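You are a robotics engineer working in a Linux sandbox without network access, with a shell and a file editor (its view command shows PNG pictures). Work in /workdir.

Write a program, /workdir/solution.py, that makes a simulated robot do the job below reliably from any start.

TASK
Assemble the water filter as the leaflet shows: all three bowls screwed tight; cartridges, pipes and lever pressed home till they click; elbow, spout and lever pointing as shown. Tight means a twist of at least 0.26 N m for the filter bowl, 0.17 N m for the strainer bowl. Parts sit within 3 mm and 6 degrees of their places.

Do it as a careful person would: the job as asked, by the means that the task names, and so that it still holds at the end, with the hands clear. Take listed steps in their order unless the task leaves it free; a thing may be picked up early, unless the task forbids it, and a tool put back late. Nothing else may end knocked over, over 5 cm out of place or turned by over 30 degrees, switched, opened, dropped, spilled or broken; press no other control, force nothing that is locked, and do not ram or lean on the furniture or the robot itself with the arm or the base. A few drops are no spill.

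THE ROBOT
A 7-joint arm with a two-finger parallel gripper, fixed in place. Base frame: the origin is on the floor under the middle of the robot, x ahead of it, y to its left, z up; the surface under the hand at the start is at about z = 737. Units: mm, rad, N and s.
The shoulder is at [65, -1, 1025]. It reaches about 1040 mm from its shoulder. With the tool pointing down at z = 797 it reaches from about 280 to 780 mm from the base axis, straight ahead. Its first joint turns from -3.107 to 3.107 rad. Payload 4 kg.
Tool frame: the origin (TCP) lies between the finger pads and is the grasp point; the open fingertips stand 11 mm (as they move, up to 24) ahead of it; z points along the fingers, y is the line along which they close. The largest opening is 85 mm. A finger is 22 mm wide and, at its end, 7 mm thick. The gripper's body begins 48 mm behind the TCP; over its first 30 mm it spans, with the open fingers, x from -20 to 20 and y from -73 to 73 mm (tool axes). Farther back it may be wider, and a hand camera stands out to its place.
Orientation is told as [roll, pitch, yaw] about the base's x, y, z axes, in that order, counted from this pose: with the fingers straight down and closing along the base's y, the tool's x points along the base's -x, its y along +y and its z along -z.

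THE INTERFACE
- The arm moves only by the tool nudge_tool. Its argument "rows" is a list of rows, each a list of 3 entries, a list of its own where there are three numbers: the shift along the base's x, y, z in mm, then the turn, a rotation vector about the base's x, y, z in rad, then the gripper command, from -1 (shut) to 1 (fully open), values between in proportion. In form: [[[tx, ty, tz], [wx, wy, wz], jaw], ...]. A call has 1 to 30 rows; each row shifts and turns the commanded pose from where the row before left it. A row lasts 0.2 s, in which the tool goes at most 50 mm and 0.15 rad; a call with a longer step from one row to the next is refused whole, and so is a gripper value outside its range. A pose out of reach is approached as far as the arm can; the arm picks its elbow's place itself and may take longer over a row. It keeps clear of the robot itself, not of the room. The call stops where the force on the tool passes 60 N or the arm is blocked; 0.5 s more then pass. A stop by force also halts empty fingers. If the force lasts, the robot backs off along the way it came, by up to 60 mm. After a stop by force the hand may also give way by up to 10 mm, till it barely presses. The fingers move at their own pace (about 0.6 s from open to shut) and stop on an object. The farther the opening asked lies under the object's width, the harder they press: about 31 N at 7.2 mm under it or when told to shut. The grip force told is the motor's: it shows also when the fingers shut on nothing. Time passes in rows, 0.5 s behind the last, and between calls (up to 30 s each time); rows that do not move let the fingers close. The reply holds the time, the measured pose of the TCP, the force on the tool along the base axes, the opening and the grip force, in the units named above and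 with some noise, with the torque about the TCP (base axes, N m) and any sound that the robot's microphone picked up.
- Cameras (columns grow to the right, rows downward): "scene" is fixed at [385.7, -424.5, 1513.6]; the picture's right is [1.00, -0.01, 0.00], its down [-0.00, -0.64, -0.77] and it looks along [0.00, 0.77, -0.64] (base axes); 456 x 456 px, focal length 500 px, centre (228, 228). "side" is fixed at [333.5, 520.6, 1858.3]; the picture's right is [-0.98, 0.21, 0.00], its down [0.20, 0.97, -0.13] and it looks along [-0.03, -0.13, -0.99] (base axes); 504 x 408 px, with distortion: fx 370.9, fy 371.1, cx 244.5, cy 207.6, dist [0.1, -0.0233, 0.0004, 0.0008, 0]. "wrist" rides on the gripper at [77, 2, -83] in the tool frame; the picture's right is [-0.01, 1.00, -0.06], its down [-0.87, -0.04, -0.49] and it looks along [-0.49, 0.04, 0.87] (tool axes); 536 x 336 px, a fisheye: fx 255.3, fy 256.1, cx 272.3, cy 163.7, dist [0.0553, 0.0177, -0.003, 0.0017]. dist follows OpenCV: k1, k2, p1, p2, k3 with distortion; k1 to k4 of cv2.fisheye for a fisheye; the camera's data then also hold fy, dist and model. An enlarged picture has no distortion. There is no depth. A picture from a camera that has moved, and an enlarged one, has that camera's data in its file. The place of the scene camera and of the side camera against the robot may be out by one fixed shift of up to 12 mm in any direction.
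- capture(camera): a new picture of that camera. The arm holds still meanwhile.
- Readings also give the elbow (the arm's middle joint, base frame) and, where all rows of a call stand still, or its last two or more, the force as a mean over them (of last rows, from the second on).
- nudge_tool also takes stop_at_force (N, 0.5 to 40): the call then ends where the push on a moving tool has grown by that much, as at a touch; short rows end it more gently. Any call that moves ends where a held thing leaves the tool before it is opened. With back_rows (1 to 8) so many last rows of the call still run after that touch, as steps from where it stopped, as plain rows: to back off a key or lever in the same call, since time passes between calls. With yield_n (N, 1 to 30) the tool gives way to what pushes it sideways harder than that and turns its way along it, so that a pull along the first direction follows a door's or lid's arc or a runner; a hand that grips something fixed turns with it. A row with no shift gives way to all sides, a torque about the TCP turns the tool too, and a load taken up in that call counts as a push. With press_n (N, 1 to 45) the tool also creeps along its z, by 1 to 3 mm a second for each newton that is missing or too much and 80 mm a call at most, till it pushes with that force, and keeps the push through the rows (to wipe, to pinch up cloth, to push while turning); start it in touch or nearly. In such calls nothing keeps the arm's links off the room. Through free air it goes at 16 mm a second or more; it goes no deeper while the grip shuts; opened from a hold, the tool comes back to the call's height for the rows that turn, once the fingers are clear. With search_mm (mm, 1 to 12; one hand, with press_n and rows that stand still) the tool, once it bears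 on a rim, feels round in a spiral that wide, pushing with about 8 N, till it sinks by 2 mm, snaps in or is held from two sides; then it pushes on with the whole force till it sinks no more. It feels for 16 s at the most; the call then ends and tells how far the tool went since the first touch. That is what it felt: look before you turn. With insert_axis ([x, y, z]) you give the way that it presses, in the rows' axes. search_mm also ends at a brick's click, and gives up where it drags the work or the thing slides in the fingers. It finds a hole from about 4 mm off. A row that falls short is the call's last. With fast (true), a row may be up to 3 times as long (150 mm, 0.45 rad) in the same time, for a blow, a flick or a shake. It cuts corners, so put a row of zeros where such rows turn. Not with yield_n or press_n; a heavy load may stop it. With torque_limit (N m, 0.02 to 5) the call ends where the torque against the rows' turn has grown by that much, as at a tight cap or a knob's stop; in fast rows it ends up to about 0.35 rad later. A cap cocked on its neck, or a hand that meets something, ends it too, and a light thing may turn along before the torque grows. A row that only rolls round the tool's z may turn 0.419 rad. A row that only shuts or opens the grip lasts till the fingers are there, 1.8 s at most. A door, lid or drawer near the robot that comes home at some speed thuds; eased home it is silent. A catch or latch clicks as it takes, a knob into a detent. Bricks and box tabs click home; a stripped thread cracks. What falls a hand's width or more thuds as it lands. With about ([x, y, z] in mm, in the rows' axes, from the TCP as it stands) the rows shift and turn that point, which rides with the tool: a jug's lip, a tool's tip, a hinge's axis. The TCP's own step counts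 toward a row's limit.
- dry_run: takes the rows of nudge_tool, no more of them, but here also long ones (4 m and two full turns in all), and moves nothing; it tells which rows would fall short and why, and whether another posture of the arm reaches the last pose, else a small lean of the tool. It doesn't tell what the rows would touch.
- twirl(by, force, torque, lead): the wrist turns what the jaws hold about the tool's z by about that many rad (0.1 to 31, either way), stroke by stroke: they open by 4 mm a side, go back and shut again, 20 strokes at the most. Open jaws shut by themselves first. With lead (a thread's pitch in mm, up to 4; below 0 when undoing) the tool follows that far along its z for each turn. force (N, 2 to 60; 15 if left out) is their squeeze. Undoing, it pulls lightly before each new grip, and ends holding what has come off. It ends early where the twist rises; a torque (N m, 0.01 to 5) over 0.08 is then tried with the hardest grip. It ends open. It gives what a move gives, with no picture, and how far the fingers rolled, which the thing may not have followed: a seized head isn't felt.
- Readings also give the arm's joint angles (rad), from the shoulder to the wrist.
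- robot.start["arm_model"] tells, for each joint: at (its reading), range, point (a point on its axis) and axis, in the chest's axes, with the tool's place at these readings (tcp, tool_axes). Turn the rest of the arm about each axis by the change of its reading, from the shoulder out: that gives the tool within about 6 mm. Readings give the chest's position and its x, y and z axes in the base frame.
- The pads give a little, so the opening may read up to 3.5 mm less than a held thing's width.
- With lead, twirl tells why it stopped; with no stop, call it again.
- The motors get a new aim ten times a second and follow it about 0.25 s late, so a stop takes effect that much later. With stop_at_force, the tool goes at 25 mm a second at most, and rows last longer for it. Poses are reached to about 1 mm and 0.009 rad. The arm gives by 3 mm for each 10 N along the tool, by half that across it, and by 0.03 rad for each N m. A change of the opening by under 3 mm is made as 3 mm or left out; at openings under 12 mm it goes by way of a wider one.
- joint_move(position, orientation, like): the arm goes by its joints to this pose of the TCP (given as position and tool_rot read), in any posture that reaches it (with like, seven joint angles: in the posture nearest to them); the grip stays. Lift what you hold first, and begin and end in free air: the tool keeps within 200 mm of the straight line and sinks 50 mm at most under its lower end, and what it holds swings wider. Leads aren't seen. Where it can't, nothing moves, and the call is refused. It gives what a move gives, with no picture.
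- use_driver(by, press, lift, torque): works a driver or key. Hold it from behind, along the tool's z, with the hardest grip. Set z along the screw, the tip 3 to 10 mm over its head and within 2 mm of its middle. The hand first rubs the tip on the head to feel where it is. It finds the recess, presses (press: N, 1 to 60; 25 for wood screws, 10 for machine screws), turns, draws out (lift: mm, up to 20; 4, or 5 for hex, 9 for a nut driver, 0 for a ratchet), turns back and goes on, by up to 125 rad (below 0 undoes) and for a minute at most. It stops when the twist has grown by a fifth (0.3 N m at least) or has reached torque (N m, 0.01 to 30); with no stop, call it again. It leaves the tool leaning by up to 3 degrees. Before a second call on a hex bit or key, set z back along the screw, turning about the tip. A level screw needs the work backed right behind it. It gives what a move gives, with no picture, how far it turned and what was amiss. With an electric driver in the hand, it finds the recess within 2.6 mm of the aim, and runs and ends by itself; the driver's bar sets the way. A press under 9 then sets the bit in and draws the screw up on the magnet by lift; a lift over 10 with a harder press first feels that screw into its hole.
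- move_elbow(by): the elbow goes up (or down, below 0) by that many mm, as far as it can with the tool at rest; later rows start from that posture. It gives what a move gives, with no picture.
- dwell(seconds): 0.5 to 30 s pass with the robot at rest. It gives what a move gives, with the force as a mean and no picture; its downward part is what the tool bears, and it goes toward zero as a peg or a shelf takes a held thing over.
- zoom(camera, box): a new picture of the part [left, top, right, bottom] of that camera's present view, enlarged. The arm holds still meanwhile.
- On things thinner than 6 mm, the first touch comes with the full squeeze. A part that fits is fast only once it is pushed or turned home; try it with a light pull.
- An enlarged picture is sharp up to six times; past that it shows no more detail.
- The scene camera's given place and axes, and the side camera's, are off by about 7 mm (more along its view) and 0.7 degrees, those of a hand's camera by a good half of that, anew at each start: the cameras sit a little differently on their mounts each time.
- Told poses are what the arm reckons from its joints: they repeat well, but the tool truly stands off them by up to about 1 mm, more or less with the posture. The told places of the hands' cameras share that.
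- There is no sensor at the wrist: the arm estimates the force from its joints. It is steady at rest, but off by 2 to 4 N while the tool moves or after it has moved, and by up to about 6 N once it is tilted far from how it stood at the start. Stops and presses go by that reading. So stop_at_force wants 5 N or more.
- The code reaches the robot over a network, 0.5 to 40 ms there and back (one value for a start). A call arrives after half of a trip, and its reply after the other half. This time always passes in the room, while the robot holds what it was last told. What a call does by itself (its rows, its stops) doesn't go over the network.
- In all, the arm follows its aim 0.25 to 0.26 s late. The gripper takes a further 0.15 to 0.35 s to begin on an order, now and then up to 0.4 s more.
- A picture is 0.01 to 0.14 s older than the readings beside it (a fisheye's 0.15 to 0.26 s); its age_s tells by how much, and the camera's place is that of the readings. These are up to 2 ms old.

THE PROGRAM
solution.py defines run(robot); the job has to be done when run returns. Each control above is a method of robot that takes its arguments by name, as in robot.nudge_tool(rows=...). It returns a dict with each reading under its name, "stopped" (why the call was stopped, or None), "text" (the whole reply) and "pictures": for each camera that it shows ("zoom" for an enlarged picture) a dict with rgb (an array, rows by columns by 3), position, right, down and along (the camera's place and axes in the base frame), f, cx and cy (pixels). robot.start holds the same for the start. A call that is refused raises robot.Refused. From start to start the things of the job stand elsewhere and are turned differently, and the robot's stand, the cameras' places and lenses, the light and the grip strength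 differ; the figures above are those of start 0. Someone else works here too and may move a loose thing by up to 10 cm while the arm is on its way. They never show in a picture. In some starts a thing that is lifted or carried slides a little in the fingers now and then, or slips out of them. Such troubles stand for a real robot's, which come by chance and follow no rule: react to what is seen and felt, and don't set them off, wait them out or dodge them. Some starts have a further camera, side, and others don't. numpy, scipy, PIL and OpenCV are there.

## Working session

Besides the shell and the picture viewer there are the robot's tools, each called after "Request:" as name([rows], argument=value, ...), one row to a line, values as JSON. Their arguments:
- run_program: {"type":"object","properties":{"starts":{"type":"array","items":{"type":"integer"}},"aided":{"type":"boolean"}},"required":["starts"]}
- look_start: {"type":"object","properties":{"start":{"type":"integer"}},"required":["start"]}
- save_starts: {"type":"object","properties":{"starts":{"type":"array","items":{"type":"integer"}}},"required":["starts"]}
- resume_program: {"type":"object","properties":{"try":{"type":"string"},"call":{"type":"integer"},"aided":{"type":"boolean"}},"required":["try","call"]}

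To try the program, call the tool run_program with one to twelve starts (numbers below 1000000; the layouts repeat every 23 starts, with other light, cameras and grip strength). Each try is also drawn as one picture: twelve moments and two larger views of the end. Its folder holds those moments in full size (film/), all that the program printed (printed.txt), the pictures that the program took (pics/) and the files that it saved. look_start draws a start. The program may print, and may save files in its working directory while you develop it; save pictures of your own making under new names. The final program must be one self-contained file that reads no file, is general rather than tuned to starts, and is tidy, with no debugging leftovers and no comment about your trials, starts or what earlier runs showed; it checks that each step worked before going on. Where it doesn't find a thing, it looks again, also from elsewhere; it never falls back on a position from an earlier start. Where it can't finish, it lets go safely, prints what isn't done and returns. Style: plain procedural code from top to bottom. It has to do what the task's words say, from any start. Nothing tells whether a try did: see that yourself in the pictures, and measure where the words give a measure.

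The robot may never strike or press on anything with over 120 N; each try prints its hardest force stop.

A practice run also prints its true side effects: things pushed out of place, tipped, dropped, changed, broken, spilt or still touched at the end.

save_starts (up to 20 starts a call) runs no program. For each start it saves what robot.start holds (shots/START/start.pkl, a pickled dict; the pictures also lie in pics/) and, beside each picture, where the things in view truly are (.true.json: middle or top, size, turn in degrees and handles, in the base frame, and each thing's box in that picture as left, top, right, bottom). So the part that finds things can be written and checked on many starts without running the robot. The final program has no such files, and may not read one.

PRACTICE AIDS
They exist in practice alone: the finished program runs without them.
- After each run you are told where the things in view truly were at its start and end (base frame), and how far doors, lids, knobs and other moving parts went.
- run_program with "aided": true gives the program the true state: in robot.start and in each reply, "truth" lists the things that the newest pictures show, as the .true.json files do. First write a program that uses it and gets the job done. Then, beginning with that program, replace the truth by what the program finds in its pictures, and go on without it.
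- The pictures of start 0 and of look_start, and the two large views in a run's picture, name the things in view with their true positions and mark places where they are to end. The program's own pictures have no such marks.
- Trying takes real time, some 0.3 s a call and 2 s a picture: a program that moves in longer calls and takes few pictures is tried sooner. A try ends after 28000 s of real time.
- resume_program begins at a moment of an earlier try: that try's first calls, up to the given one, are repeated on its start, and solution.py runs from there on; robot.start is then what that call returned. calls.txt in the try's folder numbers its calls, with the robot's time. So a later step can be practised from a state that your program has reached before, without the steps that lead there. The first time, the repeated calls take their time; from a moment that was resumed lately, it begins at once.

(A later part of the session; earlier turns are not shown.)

Request:
run_program(starts=[58,59,60,61,62,63,64,65,66,67,68,70])

```text
start 58: the program ran to its end; ended at 1701 s after 732 calls; force stops 0; side effects: none; picture: runs/027_start58/film.png
truly, at the start (base frame, mm): filter manifold middle [498.0, 262.0, 773.0], turned -53.0 degrees; seal ring middle [259.0, 474.0, 765.0], turned -76.0 degrees; seal ring middle [281.0, 389.0, 765.0], turned -76.0 degrees; strainer gauze middle [604.0, 85.0, 768.0], turned 137.0 degrees; white cartridge middle [296.0, 285.0, 763.0], turned -16.0 degrees; black cartridge middle [411.0, 184.0, 763.0], turned -33.0 degrees; filter bowl middle [373.0, 515.0, 773.0], turned 141.0 degrees; filter bowl middle [393.0, 668.0, 773.0], turned -69.0 degrees; strainer bowl middle [677.0, -35.0, 765.0], turned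 -132.0 degrees; link pipe middle [703.0, 37.0, 781.0], turned 132.0 degrees; inlet elbow middle [538.0, 33.0, 754.0], turned -23.0 degrees; curved spout middle [776.0, 47.0, 825.0], turned -48.0 degrees; tap lever middle [654.0, -119.0, 757.0], turned 62.0 degrees; leaflet middle [646.0, 360.0, 871.0], turned -52.0 degrees; pipe rack middle [755.0, 21.0, 758.0], turned -48.0 degrees
truly, at the end (base frame, mm): filter manifold middle [497.0, 263.0, 773.0], turned -53.0 degrees; seal ring middle [507.0, 284.0, 780.0], turned -69.0 degrees; seal ring middle [553.0, 222.0, 780.0], turned -69.0 degrees; strainer gauze middle [465.0, 341.0, 799.0], turned -89.0 degrees; white cartridge middle [507.0, 284.0, 823.0], turned -54.0 degrees; black cartridge middle [553.0, 222.0, 823.0], turned -69.0 degrees; filter bowl middle [507.0, 284.0, 834.0], turned -30.0 degrees; filter bowl middle [553.0, 222.0, 834.0], turned -60.0 degrees; strainer bowl middle [465.0, 341.0, 805.0], turned -115.0 degrees; link pipe middle [481.0, 217.0, 809.0], turned 126.0 degrees; inlet elbow middle [391.0, 349.0, 805.0], turned -53.0 degrees; curved spout middle [616.0, 156.0, 853.0], turned -54.0 degrees; tap lever middle [533.0, 142.0, 794.0], turned -55.0 degrees; pipe rack middle [754.0, 20.0, 758.0], turned -48.0 degrees; leaflet middle [646.0, 360.0, 871.0], turned -52.0 degrees
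The water filter is assembled.

start 59: the program ran to its end; ended at 1947 s after 842 calls; force stops 0; side effects: none; picture: runs/027_start59/film.png
truly, at the start (base frame, mm): filter manifold middle [580.0, 220.0, 772.0], turned -52.0 degrees; seal ring middle [247.0, 443.0, 762.0], turned -45.0 degrees; seal ring middle [316.0, 375.0, 762.0], turned -45.0 degrees; strainer gauze middle [664.0, -44.0, 768.0], turned 165.0 degrees; white cartridge middle [376.0, 301.0, 762.0], turned 35.0 degrees; black cartridge middle [431.0, 204.0, 762.0], turned -125.0 degrees; filter bowl middle [483.0, 544.0, 773.0], turned 127.0 degrees; filter bowl middle [332.0, 543.0, 773.0], turned 143.0 degrees; strainer bowl middle [908.0, -94.0, 765.0], turned 114.0 degrees; link pipe middle [723.0, 6.0, 781.0], turned 132.0 degrees; inlet elbow middle [893.0, 76.0, 753.0], turned 147.0 degrees; curved spout middle [797.0, 16.0, 825.0], turned -48.0 degrees; tap lever middle [752.0, -152.0, 757.0], turned -138.0 degrees; pipe rack middle [776.0, -10.0, 757.0], turned -48.0 degrees; leaflet middle [714.0, 348.0, 877.0], turned -49.0 degrees
truly, at the end (base frame, mm): filter manifold middle [580.0, 220.0, 772.0], turned -52.0 degrees; seal ring middle [638.0, 180.0, 780.0], turned -51.0 degrees; seal ring middle [589.0, 243.0, 780.0], turned -51.0 degrees; strainer gauze middle [544.0, 298.0, 799.0], turned 113.0 degrees; white cartridge middle [589.0, 242.0, 824.0], turned -60.0 degrees; black cartridge middle [637.0, 181.0, 824.0], turned -82.0 degrees; filter bowl middle [637.0, 181.0, 834.0], turned 86.0 degrees; filter bowl middle [589.0, 242.0, 834.0], turned 11.0 degrees; strainer bowl middle [545.0, 298.0, 805.0], turned -163.0 degrees; link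 pipe middle [565.0, 173.0, 809.0], turned 128.0 degrees; inlet elbow middle [469.0, 305.0, 805.0], turned -54.0 degrees; curved spout middle [703.0, 116.0, 854.0], turned -52.0 degrees; tap lever middle [620.0, 99.0, 794.0], turned -52.0 degrees; pipe rack middle [775.0, -10.0, 757.0], turned -48.0 degrees; leaflet middle [714.0, 348.0, 877.0], turned -49.0 degrees
The water filter is assembled.

start 60: the program ran to its end; ended at 1901 s after 860 calls; force stops 0; side effects: none; picture: runs/027_start60/film.png
truly, at the start (base frame, mm): filter manifold middle [356.0, 292.0, 760.0], turned 140.0 degrees; seal ring middle [60.0, 451.0, 751.0], turned -43.0 degrees; seal ring middle [122.0, 393.0, 751.0], turned -43.0 degrees; strainer gauze middle [464.0, 122.0, 756.0], turned 97.0 degrees; white cartridge middle [69.0, 575.0, 750.0], turned 173.0 degrees; black cartridge middle [102.0, 704.0, 750.0], turned 133.0 degrees; filter bowl middle [198.0, 502.0, 761.0], turned 129.0 degrees; filter bowl middle [240.0, 613.0, 761.0], turned 104.0 degrees; strainer bowl middle [526.0, 134.0, 753.0], turned 104.0 degrees; link pipe middle [641.0, 178.0, 769.0], turned 123.0 degrees; inlet elbow middle [615.0, 81.0, 741.0], turned -178.0 degrees; curved spout middle [717.0, 176.0, 814.0], turned -57.0 degrees; tap lever middle [453.0, 62.0, 745.0], turned 60.0 degrees; leaflet middle [485.0, 433.0, 861.0], turned -39.0 degrees; seal rest middle [91.0, 422.0, 742.0], turned -43.0 degrees
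truly, at the end (base frame, mm): filter manifold middle [359.0, 292.0, 760.0], turned 136.0 degrees; seal ring middle [353.0, 269.0, 769.0], turned -71.0 degrees; seal ring middle [296.0, 323.0, 769.0], turned -55.0 degrees; strainer gauze middle [405.0, 218.0, 788.0], turned 98.0 degrees; white cartridge middle [352.0, 269.0, 813.0], turned 28.0 degrees; black cartridge middle [295.0, 324.0, 813.0], turned 175.0 degrees; filter bowl middle [295.0, 324.0, 823.0], turned -165.0 degrees; filter bowl middle [352.0, 269.0, 823.0], turned -80.0 degrees; strainer bowl middle [404.0, 218.0, 794.0], turned -167.0 degrees; link pipe middle [367.0, 341.0, 798.0], turned 136.0 degrees; inlet elbow middle [482.0, 222.0, 794.0], turned 137.0 degrees; curved spout middle [221.0, 380.0, 843.0], turned 136.0 degrees; tap lever middle [302.0, 409.0, 783.0], turned 136.0 degrees; seal rest middle [91.0, 422.0, 742.0], turned -43.0 degrees; leaflet middle [485.0, 433.0, 861.0], turned -39.0 degrees; burner cap middle [-118.0, 585.0, 742.0], turned -46.0 degrees
The water filter is assembled.

start 61: the program ran to its end; ended at 1798 s after 828 calls; force stops 0; side effects: none; picture: runs/027_start61/film.png
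truly, at the start (base frame, mm): filter manifold middle [526.0, 255.0, 760.0], turned -42.0 degrees; seal ring middle [168.0, 440.0, 749.0], turned -26.0 degrees; seal ring middle [250.0, 401.0, 749.0], turned -26.0 degrees; strainer gauze middle [419.0, 212.0, 755.0], turned -133.0 degrees; white cartridge middle [257.0, 504.0, 749.0], turned -55.0 degrees; black cartridge middle [321.0, 286.0, 749.0], turned 107.0 degrees; filter bowl middle [349.0, 512.0, 760.0], turned 149.0 degrees; filter bowl middle [371.0, 639.0, 760.0], turned -16.0 degrees; strainer bowl middle [608.0, 22.0, 751.0], turned -1.0 degrees; link pipe middle [793.0, 129.0, 769.0], turned 133.0 degrees; inlet elbow middle [755.0, -15.0, 739.0], turned 108.0 degrees; curved spout middle [874.0, 142.0, 817.0], turned -47.0 degrees; tap lever middle [670.0, -62.0, 743.0], turned -67.0 degrees; seal rest middle [209.0, 421.0, 739.0], turned -26.0 degrees; burner cap middle [13.0, 505.0, 739.0], turned -49.0 degrees; leaflet middle [643.0, 387.0, 869.0], turned -42.0 degrees
truly, at the end (base frame, mm): filter manifold middle [526.0, 255.0, 760.0], turned -42.0 degrees; seal ring middle [595.0, 223.0, 768.0], turned -21.0 degrees; seal ring middle [533.0, 281.0, 768.0], turned -23.0 degrees; strainer gauze middle [474.0, 333.0, 789.0], turned -25.0 degrees; white cartridge middle [532.0, 281.0, 816.0], turned 122.0 degrees; black cartridge middle [596.0, 224.0, 816.0], turned -86.0 degrees; filter bowl middle [596.0, 224.0, 827.0], turned 11.0 degrees; filter bowl middle [532.0, 281.0, 827.0], turned -154.0 degrees; strainer bowl middle [474.0, 333.0, 796.0], turned 106.0 degrees; link pipe middle [519.0, 202.0, 800.0], turned 138.0 degrees; inlet elbow middle [391.0, 326.0, 796.0], turned -42.0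 degrees; curved spout middle [679.0, 167.0, 849.0], turned -41.0 degrees; tap lever middle [592.0, 132.0, 784.0], turned -42.0 degrees; leaflet middle [643.0, 387.0, 869.0], turned -42.0 degrees; pipe rack middle [850.0, 111.0, 743.0], turned -46.0 degrees
The water filter is assembled.

start 62: the program ran to its end; ended at 1846 s after 799 calls; force stops 0; side effects: none; picture: runs/027_start62/film.png
truly, at the start (base frame, mm): filter manifold middle [467.0, 258.0, 773.0], turned 151.0 degrees; seal ring middle [108.0, 474.0, 761.0], turned -49.0 degrees; seal ring middle [170.0, 401.0, 761.0], turned -49.0 degrees; strainer gauze middle [632.0, 33.0, 768.0], turned 29.0 degrees; white cartridge middle [166.0, 531.0, 763.0], turned -60.0 degrees; black cartridge middle [250.0, 435.0, 763.0], turned -56.0 degrees; filter bowl middle [269.0, 562.0, 774.0], turned -41.0 degrees; filter bowl middle [324.0, 706.0, 774.0], turned -23.0 degrees; strainer bowl middle [818.0, 266.0, 765.0], turned -44.0 degrees; link pipe middle [679.0, 128.0, 783.0], turned 156.0 degrees; inlet elbow middle [697.0, -5.0, 752.0], turned -23.0 degrees; curved spout middle [747.0, 170.0, 830.0], turned -24.0 degrees; tap lever middle [779.0, -68.0, 757.0], turned -37.0 degrees; yellow tray middle [795.0, -285.0, 761.0], turned -38.0 degrees
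truly, at the end (base frame, mm): filter manifold middle [467.0, 258.0, 773.0], turned 151.0 degrees; seal ring middle [394.0, 273.0, 782.0], turned -33.0 degrees; seal ring middle [467.0, 232.0, 782.0], turned -49.0 degrees; strainer gauze middle [535.0, 194.0, 802.0], turned 30.0 degrees; white cartridge middle [467.0, 232.0, 829.0], turned -89.0 degrees; black cartridge middle [393.0, 273.0, 829.0], turned 151.0 degrees; filter bowl middle [393.0, 273.0, 840.0], turned 80.0 degrees; filter bowl middle [467.0, 232.0, 840.0], turned 153.0 degrees; strainer bowl middle [534.0, 195.0, 809.0], turned 54.0 degrees; link pipe middle [462.0, 311.0, 813.0], turned -29.0 degrees; inlet elbow middle [613.0, 220.0, 809.0], turned 152.0 degrees; curved spout middle [301.0, 310.0, 861.0], turned 151.0 degrees; tap lever middle [377.0, 362.0, 797.0], turned 151.0 degrees; seal rest middle [139.0, 438.0, 752.0], turned -49.0 degrees; leaflet middle [554.0, 460.0, 878.0], turned -38.0 degrees
The water filter is assembled.

start 63: the program ran to its end; ended at 1766 s after 804 calls; force stops 0; side effects: none; picture: runs/027_start63/film.png
truly, at the start (base frame, mm): filter manifold middle [390.0, 307.0, 762.0], turned -45.0 degrees; seal ring middle [52.0, 493.0, 752.0], turned -48.0 degrees; seal ring middle [113.0, 425.0, 752.0], turned -48.0 degrees; strainer gauze middle [373.0, 162.0, 758.0], turned 3.0 degrees; white cartridge middle [120.0, 540.0, 752.0], turned -31.0 degrees; black cartridge middle [219.0, 485.0, 752.0], turned -31.0 degrees; filter bowl middle [230.0, 698.0, 763.0], turned -121.0 degrees; filter bowl middle [62.0, 617.0, 763.0], turned -167.0 degrees; strainer bowl middle [558.0, 20.0, 755.0], turned 121.0 degrees; link pipe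 middle [694.0, 238.0, 771.0], turned 91.0 degrees; inlet elbow middle [538.0, 138.0, 743.0], turned -141.0 degrees; curved spout middle [755.0, 198.0, 814.0], turned -89.0 degrees; tap lever middle [609.0, 86.0, 747.0], turned -48.0 degrees; seal rest middle [82.0, 459.0, 744.0], turned -48.0 degrees; burner cap middle [-90.0, 601.0, 744.0], turned -48.0 degrees; flame ring middle [-189.0, 507.0, 744.0], turned -1.0 degrees
truly, at the end (base frame, mm): filter manifold middle [389.0, 310.0, 762.0], turned -47.0 degrees; seal ring middle [396.0, 332.0, 770.0], turned -51.0 degrees; seal ring middle [449.0, 275.0, 770.0], turned -51.0 degrees; strainer gauze middle [349.0, 384.0, 789.0], turned 77.0 degrees; white cartridge middle [396.0, 332.0, 813.0], turned 133.0 degrees; black cartridge middle [448.0, 276.0, 812.0], turned -92.0 degrees; filter bowl middle [448.0, 276.0, 823.0], turned -45.0 degrees; filter bowl middle [396.0, 332.0, 823.0], turned 150.0 degrees; strainer bowl middle [348.0, 383.0, 794.0], turned 173.0 degrees; link pipe middle [377.0, 263.0, 798.0], turned 133.0 degrees; inlet elbow middle [274.0, 384.0, 794.0], turned -48.0 degrees; curved spout middle [517.0, 218.0, 842.0], turned -47.0 degrees; tap lever middle [437.0, 194.0, 784.0], turned -47.0 degrees; pipe rack middle [722.0, 192.0, 747.0], turned -89.0 degrees; leaflet middle [473.0, 478.0, 863.0], turned -43.0 degrees
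The water filter is assembled.

start 64: the program ran to its end; ended at 1458 s after 699 calls; force stops 1, the hardest at 60 N; side effects: none; picture: runs/027_start64/film.png
truly, at the start (base frame, mm): filter manifold middle [423.0, 221.0, 762.0], turned -35.0 degrees; seal ring middle [116.0, 381.0, 754.0], turned -45.0 degrees; seal ring middle [182.0, 315.0, 754.0], turned -45.0 degrees; strainer gauze middle [774.0, -66.0, 758.0], turned 110.0 degrees; white cartridge middle [166.0, 450.0, 753.0], turned -21.0 degrees; black cartridge middle [307.0, 446.0, 753.0], turned 69.0 degrees; filter bowl middle [331.0, 588.0, 763.0], turned -8.0 degrees; filter bowl middle [194.0, 560.0, 763.0], turned -3.0 degrees; strainer bowl middle [624.0, -28.0, 755.0], turned -159.0 degrees; link pipe middle [769.0, 83.0, 771.0], turned 141.0 degrees; inlet elbow middle [659.0, -117.0, 743.0], turned 37.0 degrees; curved spout middle [840.0, 105.0, 815.0], turned -39.0 degrees; tap lever middle [443.0, 75.0, 747.0], turned -143.0 degrees; leaflet middle [563.0, 370.0, 865.0], turned -42.0 degrees; seal rest middle [149.0, 348.0, 745.0], turned -45.0 degrees
truly, at the end (base frame, mm): filter manifold middle [411.0, 219.0, 762.0], turned -34.0 degrees; seal ring middle [413.0, 243.0, 770.0], turned -64.0 degrees; seal ring middle [479.0, 200.0, 770.0], turned -49.0 degrees; strainer gauze middle [774.0, -66.0, 758.0], turned 110.0 degrees; white cartridge middle [413.0, 243.0, 814.0], turned 116.0 degrees; black cartridge middle [478.0, 199.0, 814.0], turned -48.0 degrees; filter bowl middle [413.0, 243.0, 824.0], turned 66.0 degrees; filter bowl middle [346.0, 661.0, 763.0], turned 45.0 degrees; strainer bowl middle [624.0, -28.0, 755.0], turned -159.0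 degrees; link pipe middle [769.0, 83.0, 771.0], turned 141.0 degrees; inlet elbow middle [659.0, -117.0, 743.0], turned 37.0 degrees; curved spout middle [840.0, 105.0, 815.0], turned -39.0 degrees; tap lever middle [443.0, 75.0, 747.0], turned -143.0 degrees; leaflet middle [563.0, 370.0, 865.0], turned -42.0 degrees; seal rest middle [147.0, 346.0, 745.0], turned -44.0 degrees
Not done: filter bowl, strainer gauze, strainer bowl, link pipe, inlet elbow, tap lever, curved spout

start 65: the program ran to its end; ended at 2581 s after 1123 calls; force stops 0; side effects: none; picture: runs/027_start65/film.png
truly, at the start (base frame, mm): filter manifold middle [452.0, 301.0, 764.0], turned -46.0 degrees; seal ring middle [177.0, 476.0, 751.0], turned -44.0 degrees; seal ring middle [241.0, 415.0, 751.0], turned -44.0 degrees; strainer gauze middle [463.0, 134.0, 759.0], turned -100.0 degrees; white cartridge middle [130.0, 571.0, 753.0], turned -172.0 degrees; black cartridge middle [317.0, 500.0, 753.0], turned 2.0 degrees; filter bowl middle [375.0, 634.0, 764.0], turned -149.0 degrees; filter bowl middle [282.0, 683.0, 764.0], turned 42.0 degrees; strainer bowl middle [388.0, 187.0, 755.0], turned 88.0 degrees; link pipe middle [674.0, 109.0, 774.0], turned 133.0 degrees; inlet elbow middle [615.0, 78.0, 742.0], turned -146.0 degrees; curved spout middle [756.0, 123.0, 823.0], turned -47.0 degrees; tap lever middle [791.0, 265.0, 746.0], turned -38.0 degrees; seal rest middle [209.0, 446.0, 742.0], turned -44.0 degrees; leaflet middle [593.0, 414.0, 863.0], turned -47.0 degrees
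truly, at the end (base frame, mm): filter manifold middle [451.0, 301.0, 764.0], turned -47.0 degrees; seal ring middle [459.0, 327.0, 773.0], turned -46.0 degrees; seal ring middle [519.0, 262.0, 773.0], turned -46.0 degrees; strainer gauze middle [405.0, 384.0, 794.0], turned -27.0 degrees; white cartridge middle [459.0, 326.0, 821.0], turned 132.0 degrees; black cartridge middle [519.0, 262.0, 821.0], turned -77.0 degrees; filter bowl middle [459.0, 326.0, 833.0], turned -7.0 degrees; filter bowl middle [519.0, 262.0, 833.0], turned 142.0 degrees; strainer bowl middle [405.0, 384.0, 800.0], turned -177.0 degrees; link pipe middle [439.0, 247.0, 805.0], turned 133.0 degrees; inlet elbow middle [319.0, 385.0, 800.0], turned -46.0 degrees; curved spout middle [756.0, 122.0, 823.0], turned -47.0 degrees; tap lever middle [508.0, 168.0, 788.0], turned -41.0 degrees; pipe rack middle [733.0, 92.0, 747.0], turned -47.0 degrees; leaflet middle [593.0, 414.0, 863.0], turned -47.0 degrees
Not done: tap lever, curved spout

start 66: the program ran to its end; ended at 1859 s after 815 calls; force stops 0; side effects: none; picture: runs/027_start66/film.png
truly, at the start (base frame, mm): filter manifold middle [467.0, 364.0, 761.0], turned -48.0 degrees; seal ring middle [149.0, 589.0, 750.0], turned -54.0 degrees; seal ring middle [199.0, 520.0, 750.0], turned -54.0 degrees; strainer gauze middle [350.0, 294.0, 756.0], turned 5.0 degrees; white cartridge middle [372.0, 706.0, 750.0], turned -145.0 degrees; black cartridge middle [247.0, 614.0, 750.0], turned -179.0 degrees; filter bowl middle [154.0, 707.0, 762.0], turned 38.0 degrees; filter bowl middle [277.0, 803.0, 762.0], turned 85.0 degrees; strainer bowl middle [574.0, 146.0, 753.0], turned -19.0 degrees; link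 pipe middle [675.0, 154.0, 771.0], turned 127.0 degrees; inlet elbow middle [804.0, 274.0, 740.0], turned -124.0 degrees; curved spout middle [756.0, 159.0, 818.0], turned -53.0 degrees; tap lever middle [545.0, 79.0, 744.0], turned -110.0 degrees; seal rest middle [174.0, 554.0, 741.0], turned -54.0 degrees; flame ring middle [-88.0, 605.0, 741.0], turned -1.0 degrees; burner cap middle [0.0, 720.0, 740.0], turned -9.0 degrees
truly, at the end (base frame, mm): filter manifold middle [467.0, 364.0, 761.0], turned -48.0 degrees; seal ring middle [533.0, 324.0, 770.0], turned -59.0 degrees; seal ring middle [476.0, 388.0, 770.0], turned -60.0 degrees; strainer gauze middle [425.0, 446.0, 790.0], turned 16.0 degrees; white cartridge middle [476.0, 388.0, 817.0], turned 154.0 degrees; black cartridge middle [532.0, 325.0, 817.0], turned -108.0 degrees; filter bowl middle [532.0, 325.0, 828.0], turned 119.0 degrees; filter bowl middle [476.0, 388.0, 828.0], turned -143.0 degrees; strainer bowl middle [425.0, 446.0, 797.0], turned -84.0 degrees; link pipe middle [454.0, 312.0, 801.0], turned 132.0 degrees; inlet elbow middle [342.0, 449.0, 797.0], turned -47.0 degrees; curved spout middle [608.0, 259.0, 849.0], turned -48.0 degrees; tap lever middle [518.0, 235.0, 785.0], turned -49.0 degrees; pipe rack middle [731.0, 132.0, 745.0], turned -53.0 degrees; leaflet middle [598.0, 482.0, 870.0], turned -48.0 degrees
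The water filter is assembled.

start 67: the program ran to its end; ended at 1948 s after 836 calls; force stops 0; side effects: none; picture: runs/027_start67/film.png
truly, at the start (base frame, mm): filter manifold middle [395.0, 264.0, 773.0], turned -45.0 degrees; seal ring middle [106.0, 439.0, 761.0], turned -54.0 degrees; seal ring middle [161.0, 364.0, 761.0], turned -54.0 degrees; strainer gauze middle [555.0, 0.0, 768.0], turned -34.0 degrees; white cartridge middle [29.0, 582.0, 761.0], turned -76.0 degrees; black cartridge middle [189.0, 677.0, 761.0], turned -149.0 degrees; filter bowl middle [204.0, 476.0, 773.0], turned 138.0 degrees; filter bowl middle [272.0, 589.0, 773.0], turned 111.0 degrees; strainer bowl middle [501.0, 37.0, 764.0], turned -126.0 degrees; link pipe middle [620.0, 135.0, 783.0], turned 119.0 degrees; inlet elbow middle [740.0, 238.0, 751.0], turned -87.0 degrees; curved spout middle [704.0, 128.0, 832.0], turned -61.0 degrees; tap lever middle [346.0, 150.0, 755.0], turned -97.0 degrees; leaflet middle [517.0, 425.0, 877.0], turned -42.0 degrees; pipe rack middle [675.0, 104.0, 756.0], turned -61.0 degrees
truly, at the end (base frame, mm): filter manifold middle [395.0, 263.0, 773.0], turned -45.0 degrees; seal ring middle [403.0, 289.0, 782.0], turned -53.0 degrees; seal ring middle [465.0, 226.0, 782.0], turned -70.0 degrees; strainer gauze middle [346.0, 347.0, 803.0], turned 61.0 degrees; white cartridge middle [403.0, 289.0, 831.0], turned 149.0 degrees; black cartridge middle [465.0, 227.0, 831.0], turned -76.0 degrees; filter bowl middle [465.0, 227.0, 842.0], turned -99.0 degrees; filter bowl middle [403.0, 289.0, 842.0], turned 69.0 degrees; strainer bowl middle [346.0, 346.0, 810.0], turned -21.0 degrees; link pipe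 middle [384.0, 209.0, 814.0], turned 135.0 degrees; inlet elbow middle [261.0, 345.0, 810.0], turned -48.0 degrees; curved spout middle [547.0, 163.0, 864.0], turned -45.0 degrees; tap lever middle [456.0, 132.0, 797.0], turned -44.0 degrees; pipe rack middle [674.0, 103.0, 756.0], turned -60.0 degrees; leaflet middle [517.0, 425.0, 877.0], turned -42.0 degrees
The water filter is assembled.

start 68: the program ran to its end; ended at 1618 s after 738 calls; force stops 0; side effects: none; picture: runs/027_start68/film.png
truly, at the start (base frame, mm): filter manifold middle [517.0, 296.0, 757.0], turned -45.0 degrees; seal ring middle [227.0, 453.0, 748.0], turned -59.0 degrees; seal ring middle [277.0, 371.0, 748.0], turned -59.0 degrees; strainer gauze middle [399.0, 247.0, 753.0], turned -83.0 degrees; white cartridge middle [267.0, 596.0, 747.0], turned 108.0 degrees; black cartridge middle [80.0, 534.0, 747.0], turned -31.0 degrees; filter bowl middle [437.0, 654.0, 758.0], turned -160.0 degrees; filter bowl middle [360.0, 513.0, 758.0], turned 40.0 degrees; strainer bowl middle [577.0, 92.0, 749.0], turned -42.0 degrees; link pipe middle [742.0, 98.0, 767.0], turned 139.0 degrees; inlet elbow middle [753.0, -29.0, 737.0], turned -118.0 degrees; curved spout middle [817.0, 119.0, 813.0], turned -41.0 degrees; tap lever middle [701.0, 24.0, 741.0], turned 124.0 degrees
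truly, at the end (base frame, mm): filter manifold middle [518.0, 295.0, 757.0], turned -45.0 degrees; seal ring middle [526.0, 319.0, 766.0], turned -59.0 degrees; seal ring middle [584.0, 260.0, 766.0], turned -58.0 degrees; strainer gauze middle [473.0, 373.0, 786.0], turned -68.0 degrees; white cartridge middle [526.0, 319.0, 811.0], turned 134.0 degrees; black cartridge middle [583.0, 260.0, 812.0], turned -121.0 degrees; filter bowl middle [583.0, 260.0, 822.0], turned -38.0 degrees; filter bowl middle [526.0, 319.0, 822.0], turned 156.0 degrees; strainer bowl middle [473.0, 372.0, 792.0], turned 160.0 degrees; link pipe middle [508.0, 244.0, 796.0], turned 135.0 degrees; inlet elbow middle [393.0, 371.0, 792.0], turned -48.0 degrees; curved spout middle [659.0, 200.0, 843.0], turned -47.0 degrees; tap lever middle [574.0, 173.0, 781.0], turned -46.0 degrees; leaflet middle [642.0, 420.0, 868.0], turned -45.0 degrees; pipe rack middle [799.0, 88.0, 742.0], turned -41.0 degrees
The water filter is assembled.

start 70: the program ran to its end; ended at 1889 s after 831 calls; force stops 0; side effects: none; picture: runs/027_start70/film.png
truly, at the start (base frame, mm): filter manifold middle [365.0, 326.0, 759.0], turned -39.0 degrees; seal ring middle [54.0, 495.0, 747.0], turned -48.0 degrees; seal ring middle [112.0, 430.0, 747.0], turned -48.0 degrees; strainer gauze middle [327.0, 185.0, 754.0], turned 39.0 degrees; white cartridge middle [189.0, 707.0, 748.0], turned -125.0 degrees; black cartridge middle [180.0, 505.0, 748.0], turned 42.0 degrees; filter bowl middle [122.0, 588.0, 760.0], turned 53.0 degrees; filter bowl middle [299.0, 669.0, 760.0], turned -122.0 degrees; strainer bowl middle [504.0, 75.0, 751.0], turned 100.0 degrees; link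 pipe middle [600.0, 189.0, 769.0], turned 134.0 degrees; inlet elbow middle [730.0, 323.0, 738.0], turned -107.0 degrees; curved spout middle [679.0, 203.0, 816.0], turned -46.0 degrees; tap lever middle [567.0, 27.0, 742.0], turned 79.0 degrees; leaflet middle [495.0, 474.0, 855.0], turned -40.0 degrees; seal rest middle [83.0, 463.0, 738.0], turned -48.0 degrees
truly, at the end (base frame, mm): filter manifold middle [366.0, 326.0, 759.0], turned -39.0 degrees; seal ring middle [371.0, 352.0, 768.0], turned -41.0 degrees; seal ring middle [436.0, 298.0, 768.0], turned -42.0 degrees; strainer gauze middle [310.0, 401.0, 788.0], turned 150.0 degrees; white cartridge middle [370.0, 352.0, 815.0], turned -67.0 degrees; black cartridge middle [436.0, 299.0, 815.0], turned -85.0 degrees; filter bowl middle [370.0, 352.0, 826.0], turned 19.0 degrees; filter bowl middle [436.0, 299.0, 826.0], turned 154.0 degrees; strainer bowl middle [310.0, 401.0, 795.0], turned -103.0 degrees; link pipe middle [361.0, 273.0, 799.0], turned 141.0 degrees; inlet elbow middle [228.0, 390.0, 795.0], turned -38.0 degrees; curved spout middle [521.0, 246.0, 847.0], turned -40.0 degrees; tap lever middle [437.0, 208.0, 783.0], turned -38.0 degrees; pipe rack middle [658.0, 173.0, 743.0], turned -46.0 degrees; leaflet middle [495.0, 474.0, 855.0], turned -40.0 degrees
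The water filter is assembled.
```

```bash
cd /workdir && ls && wc -l src/*.py
```

```text
__pycache__
base.py
build.sh
dev
ed.py
lg.sh
mont.py
ortho0.py
pics
resume.sh
runs
shots
solution.py
src
start0
t1.py
tmp
   146 src/10_geom.py
   265 src/20_arm.py
    96 src/30_camera.py
    67 src/40_edges.py
   235 src/50_room.py
   113 src/60_kit.py
   230 src/70_find.py
   228 src/75_stock.py
   211 src/80_grip.py
   197 src/85_hand.py
   399 src/90_steps.py
  2187 total
```

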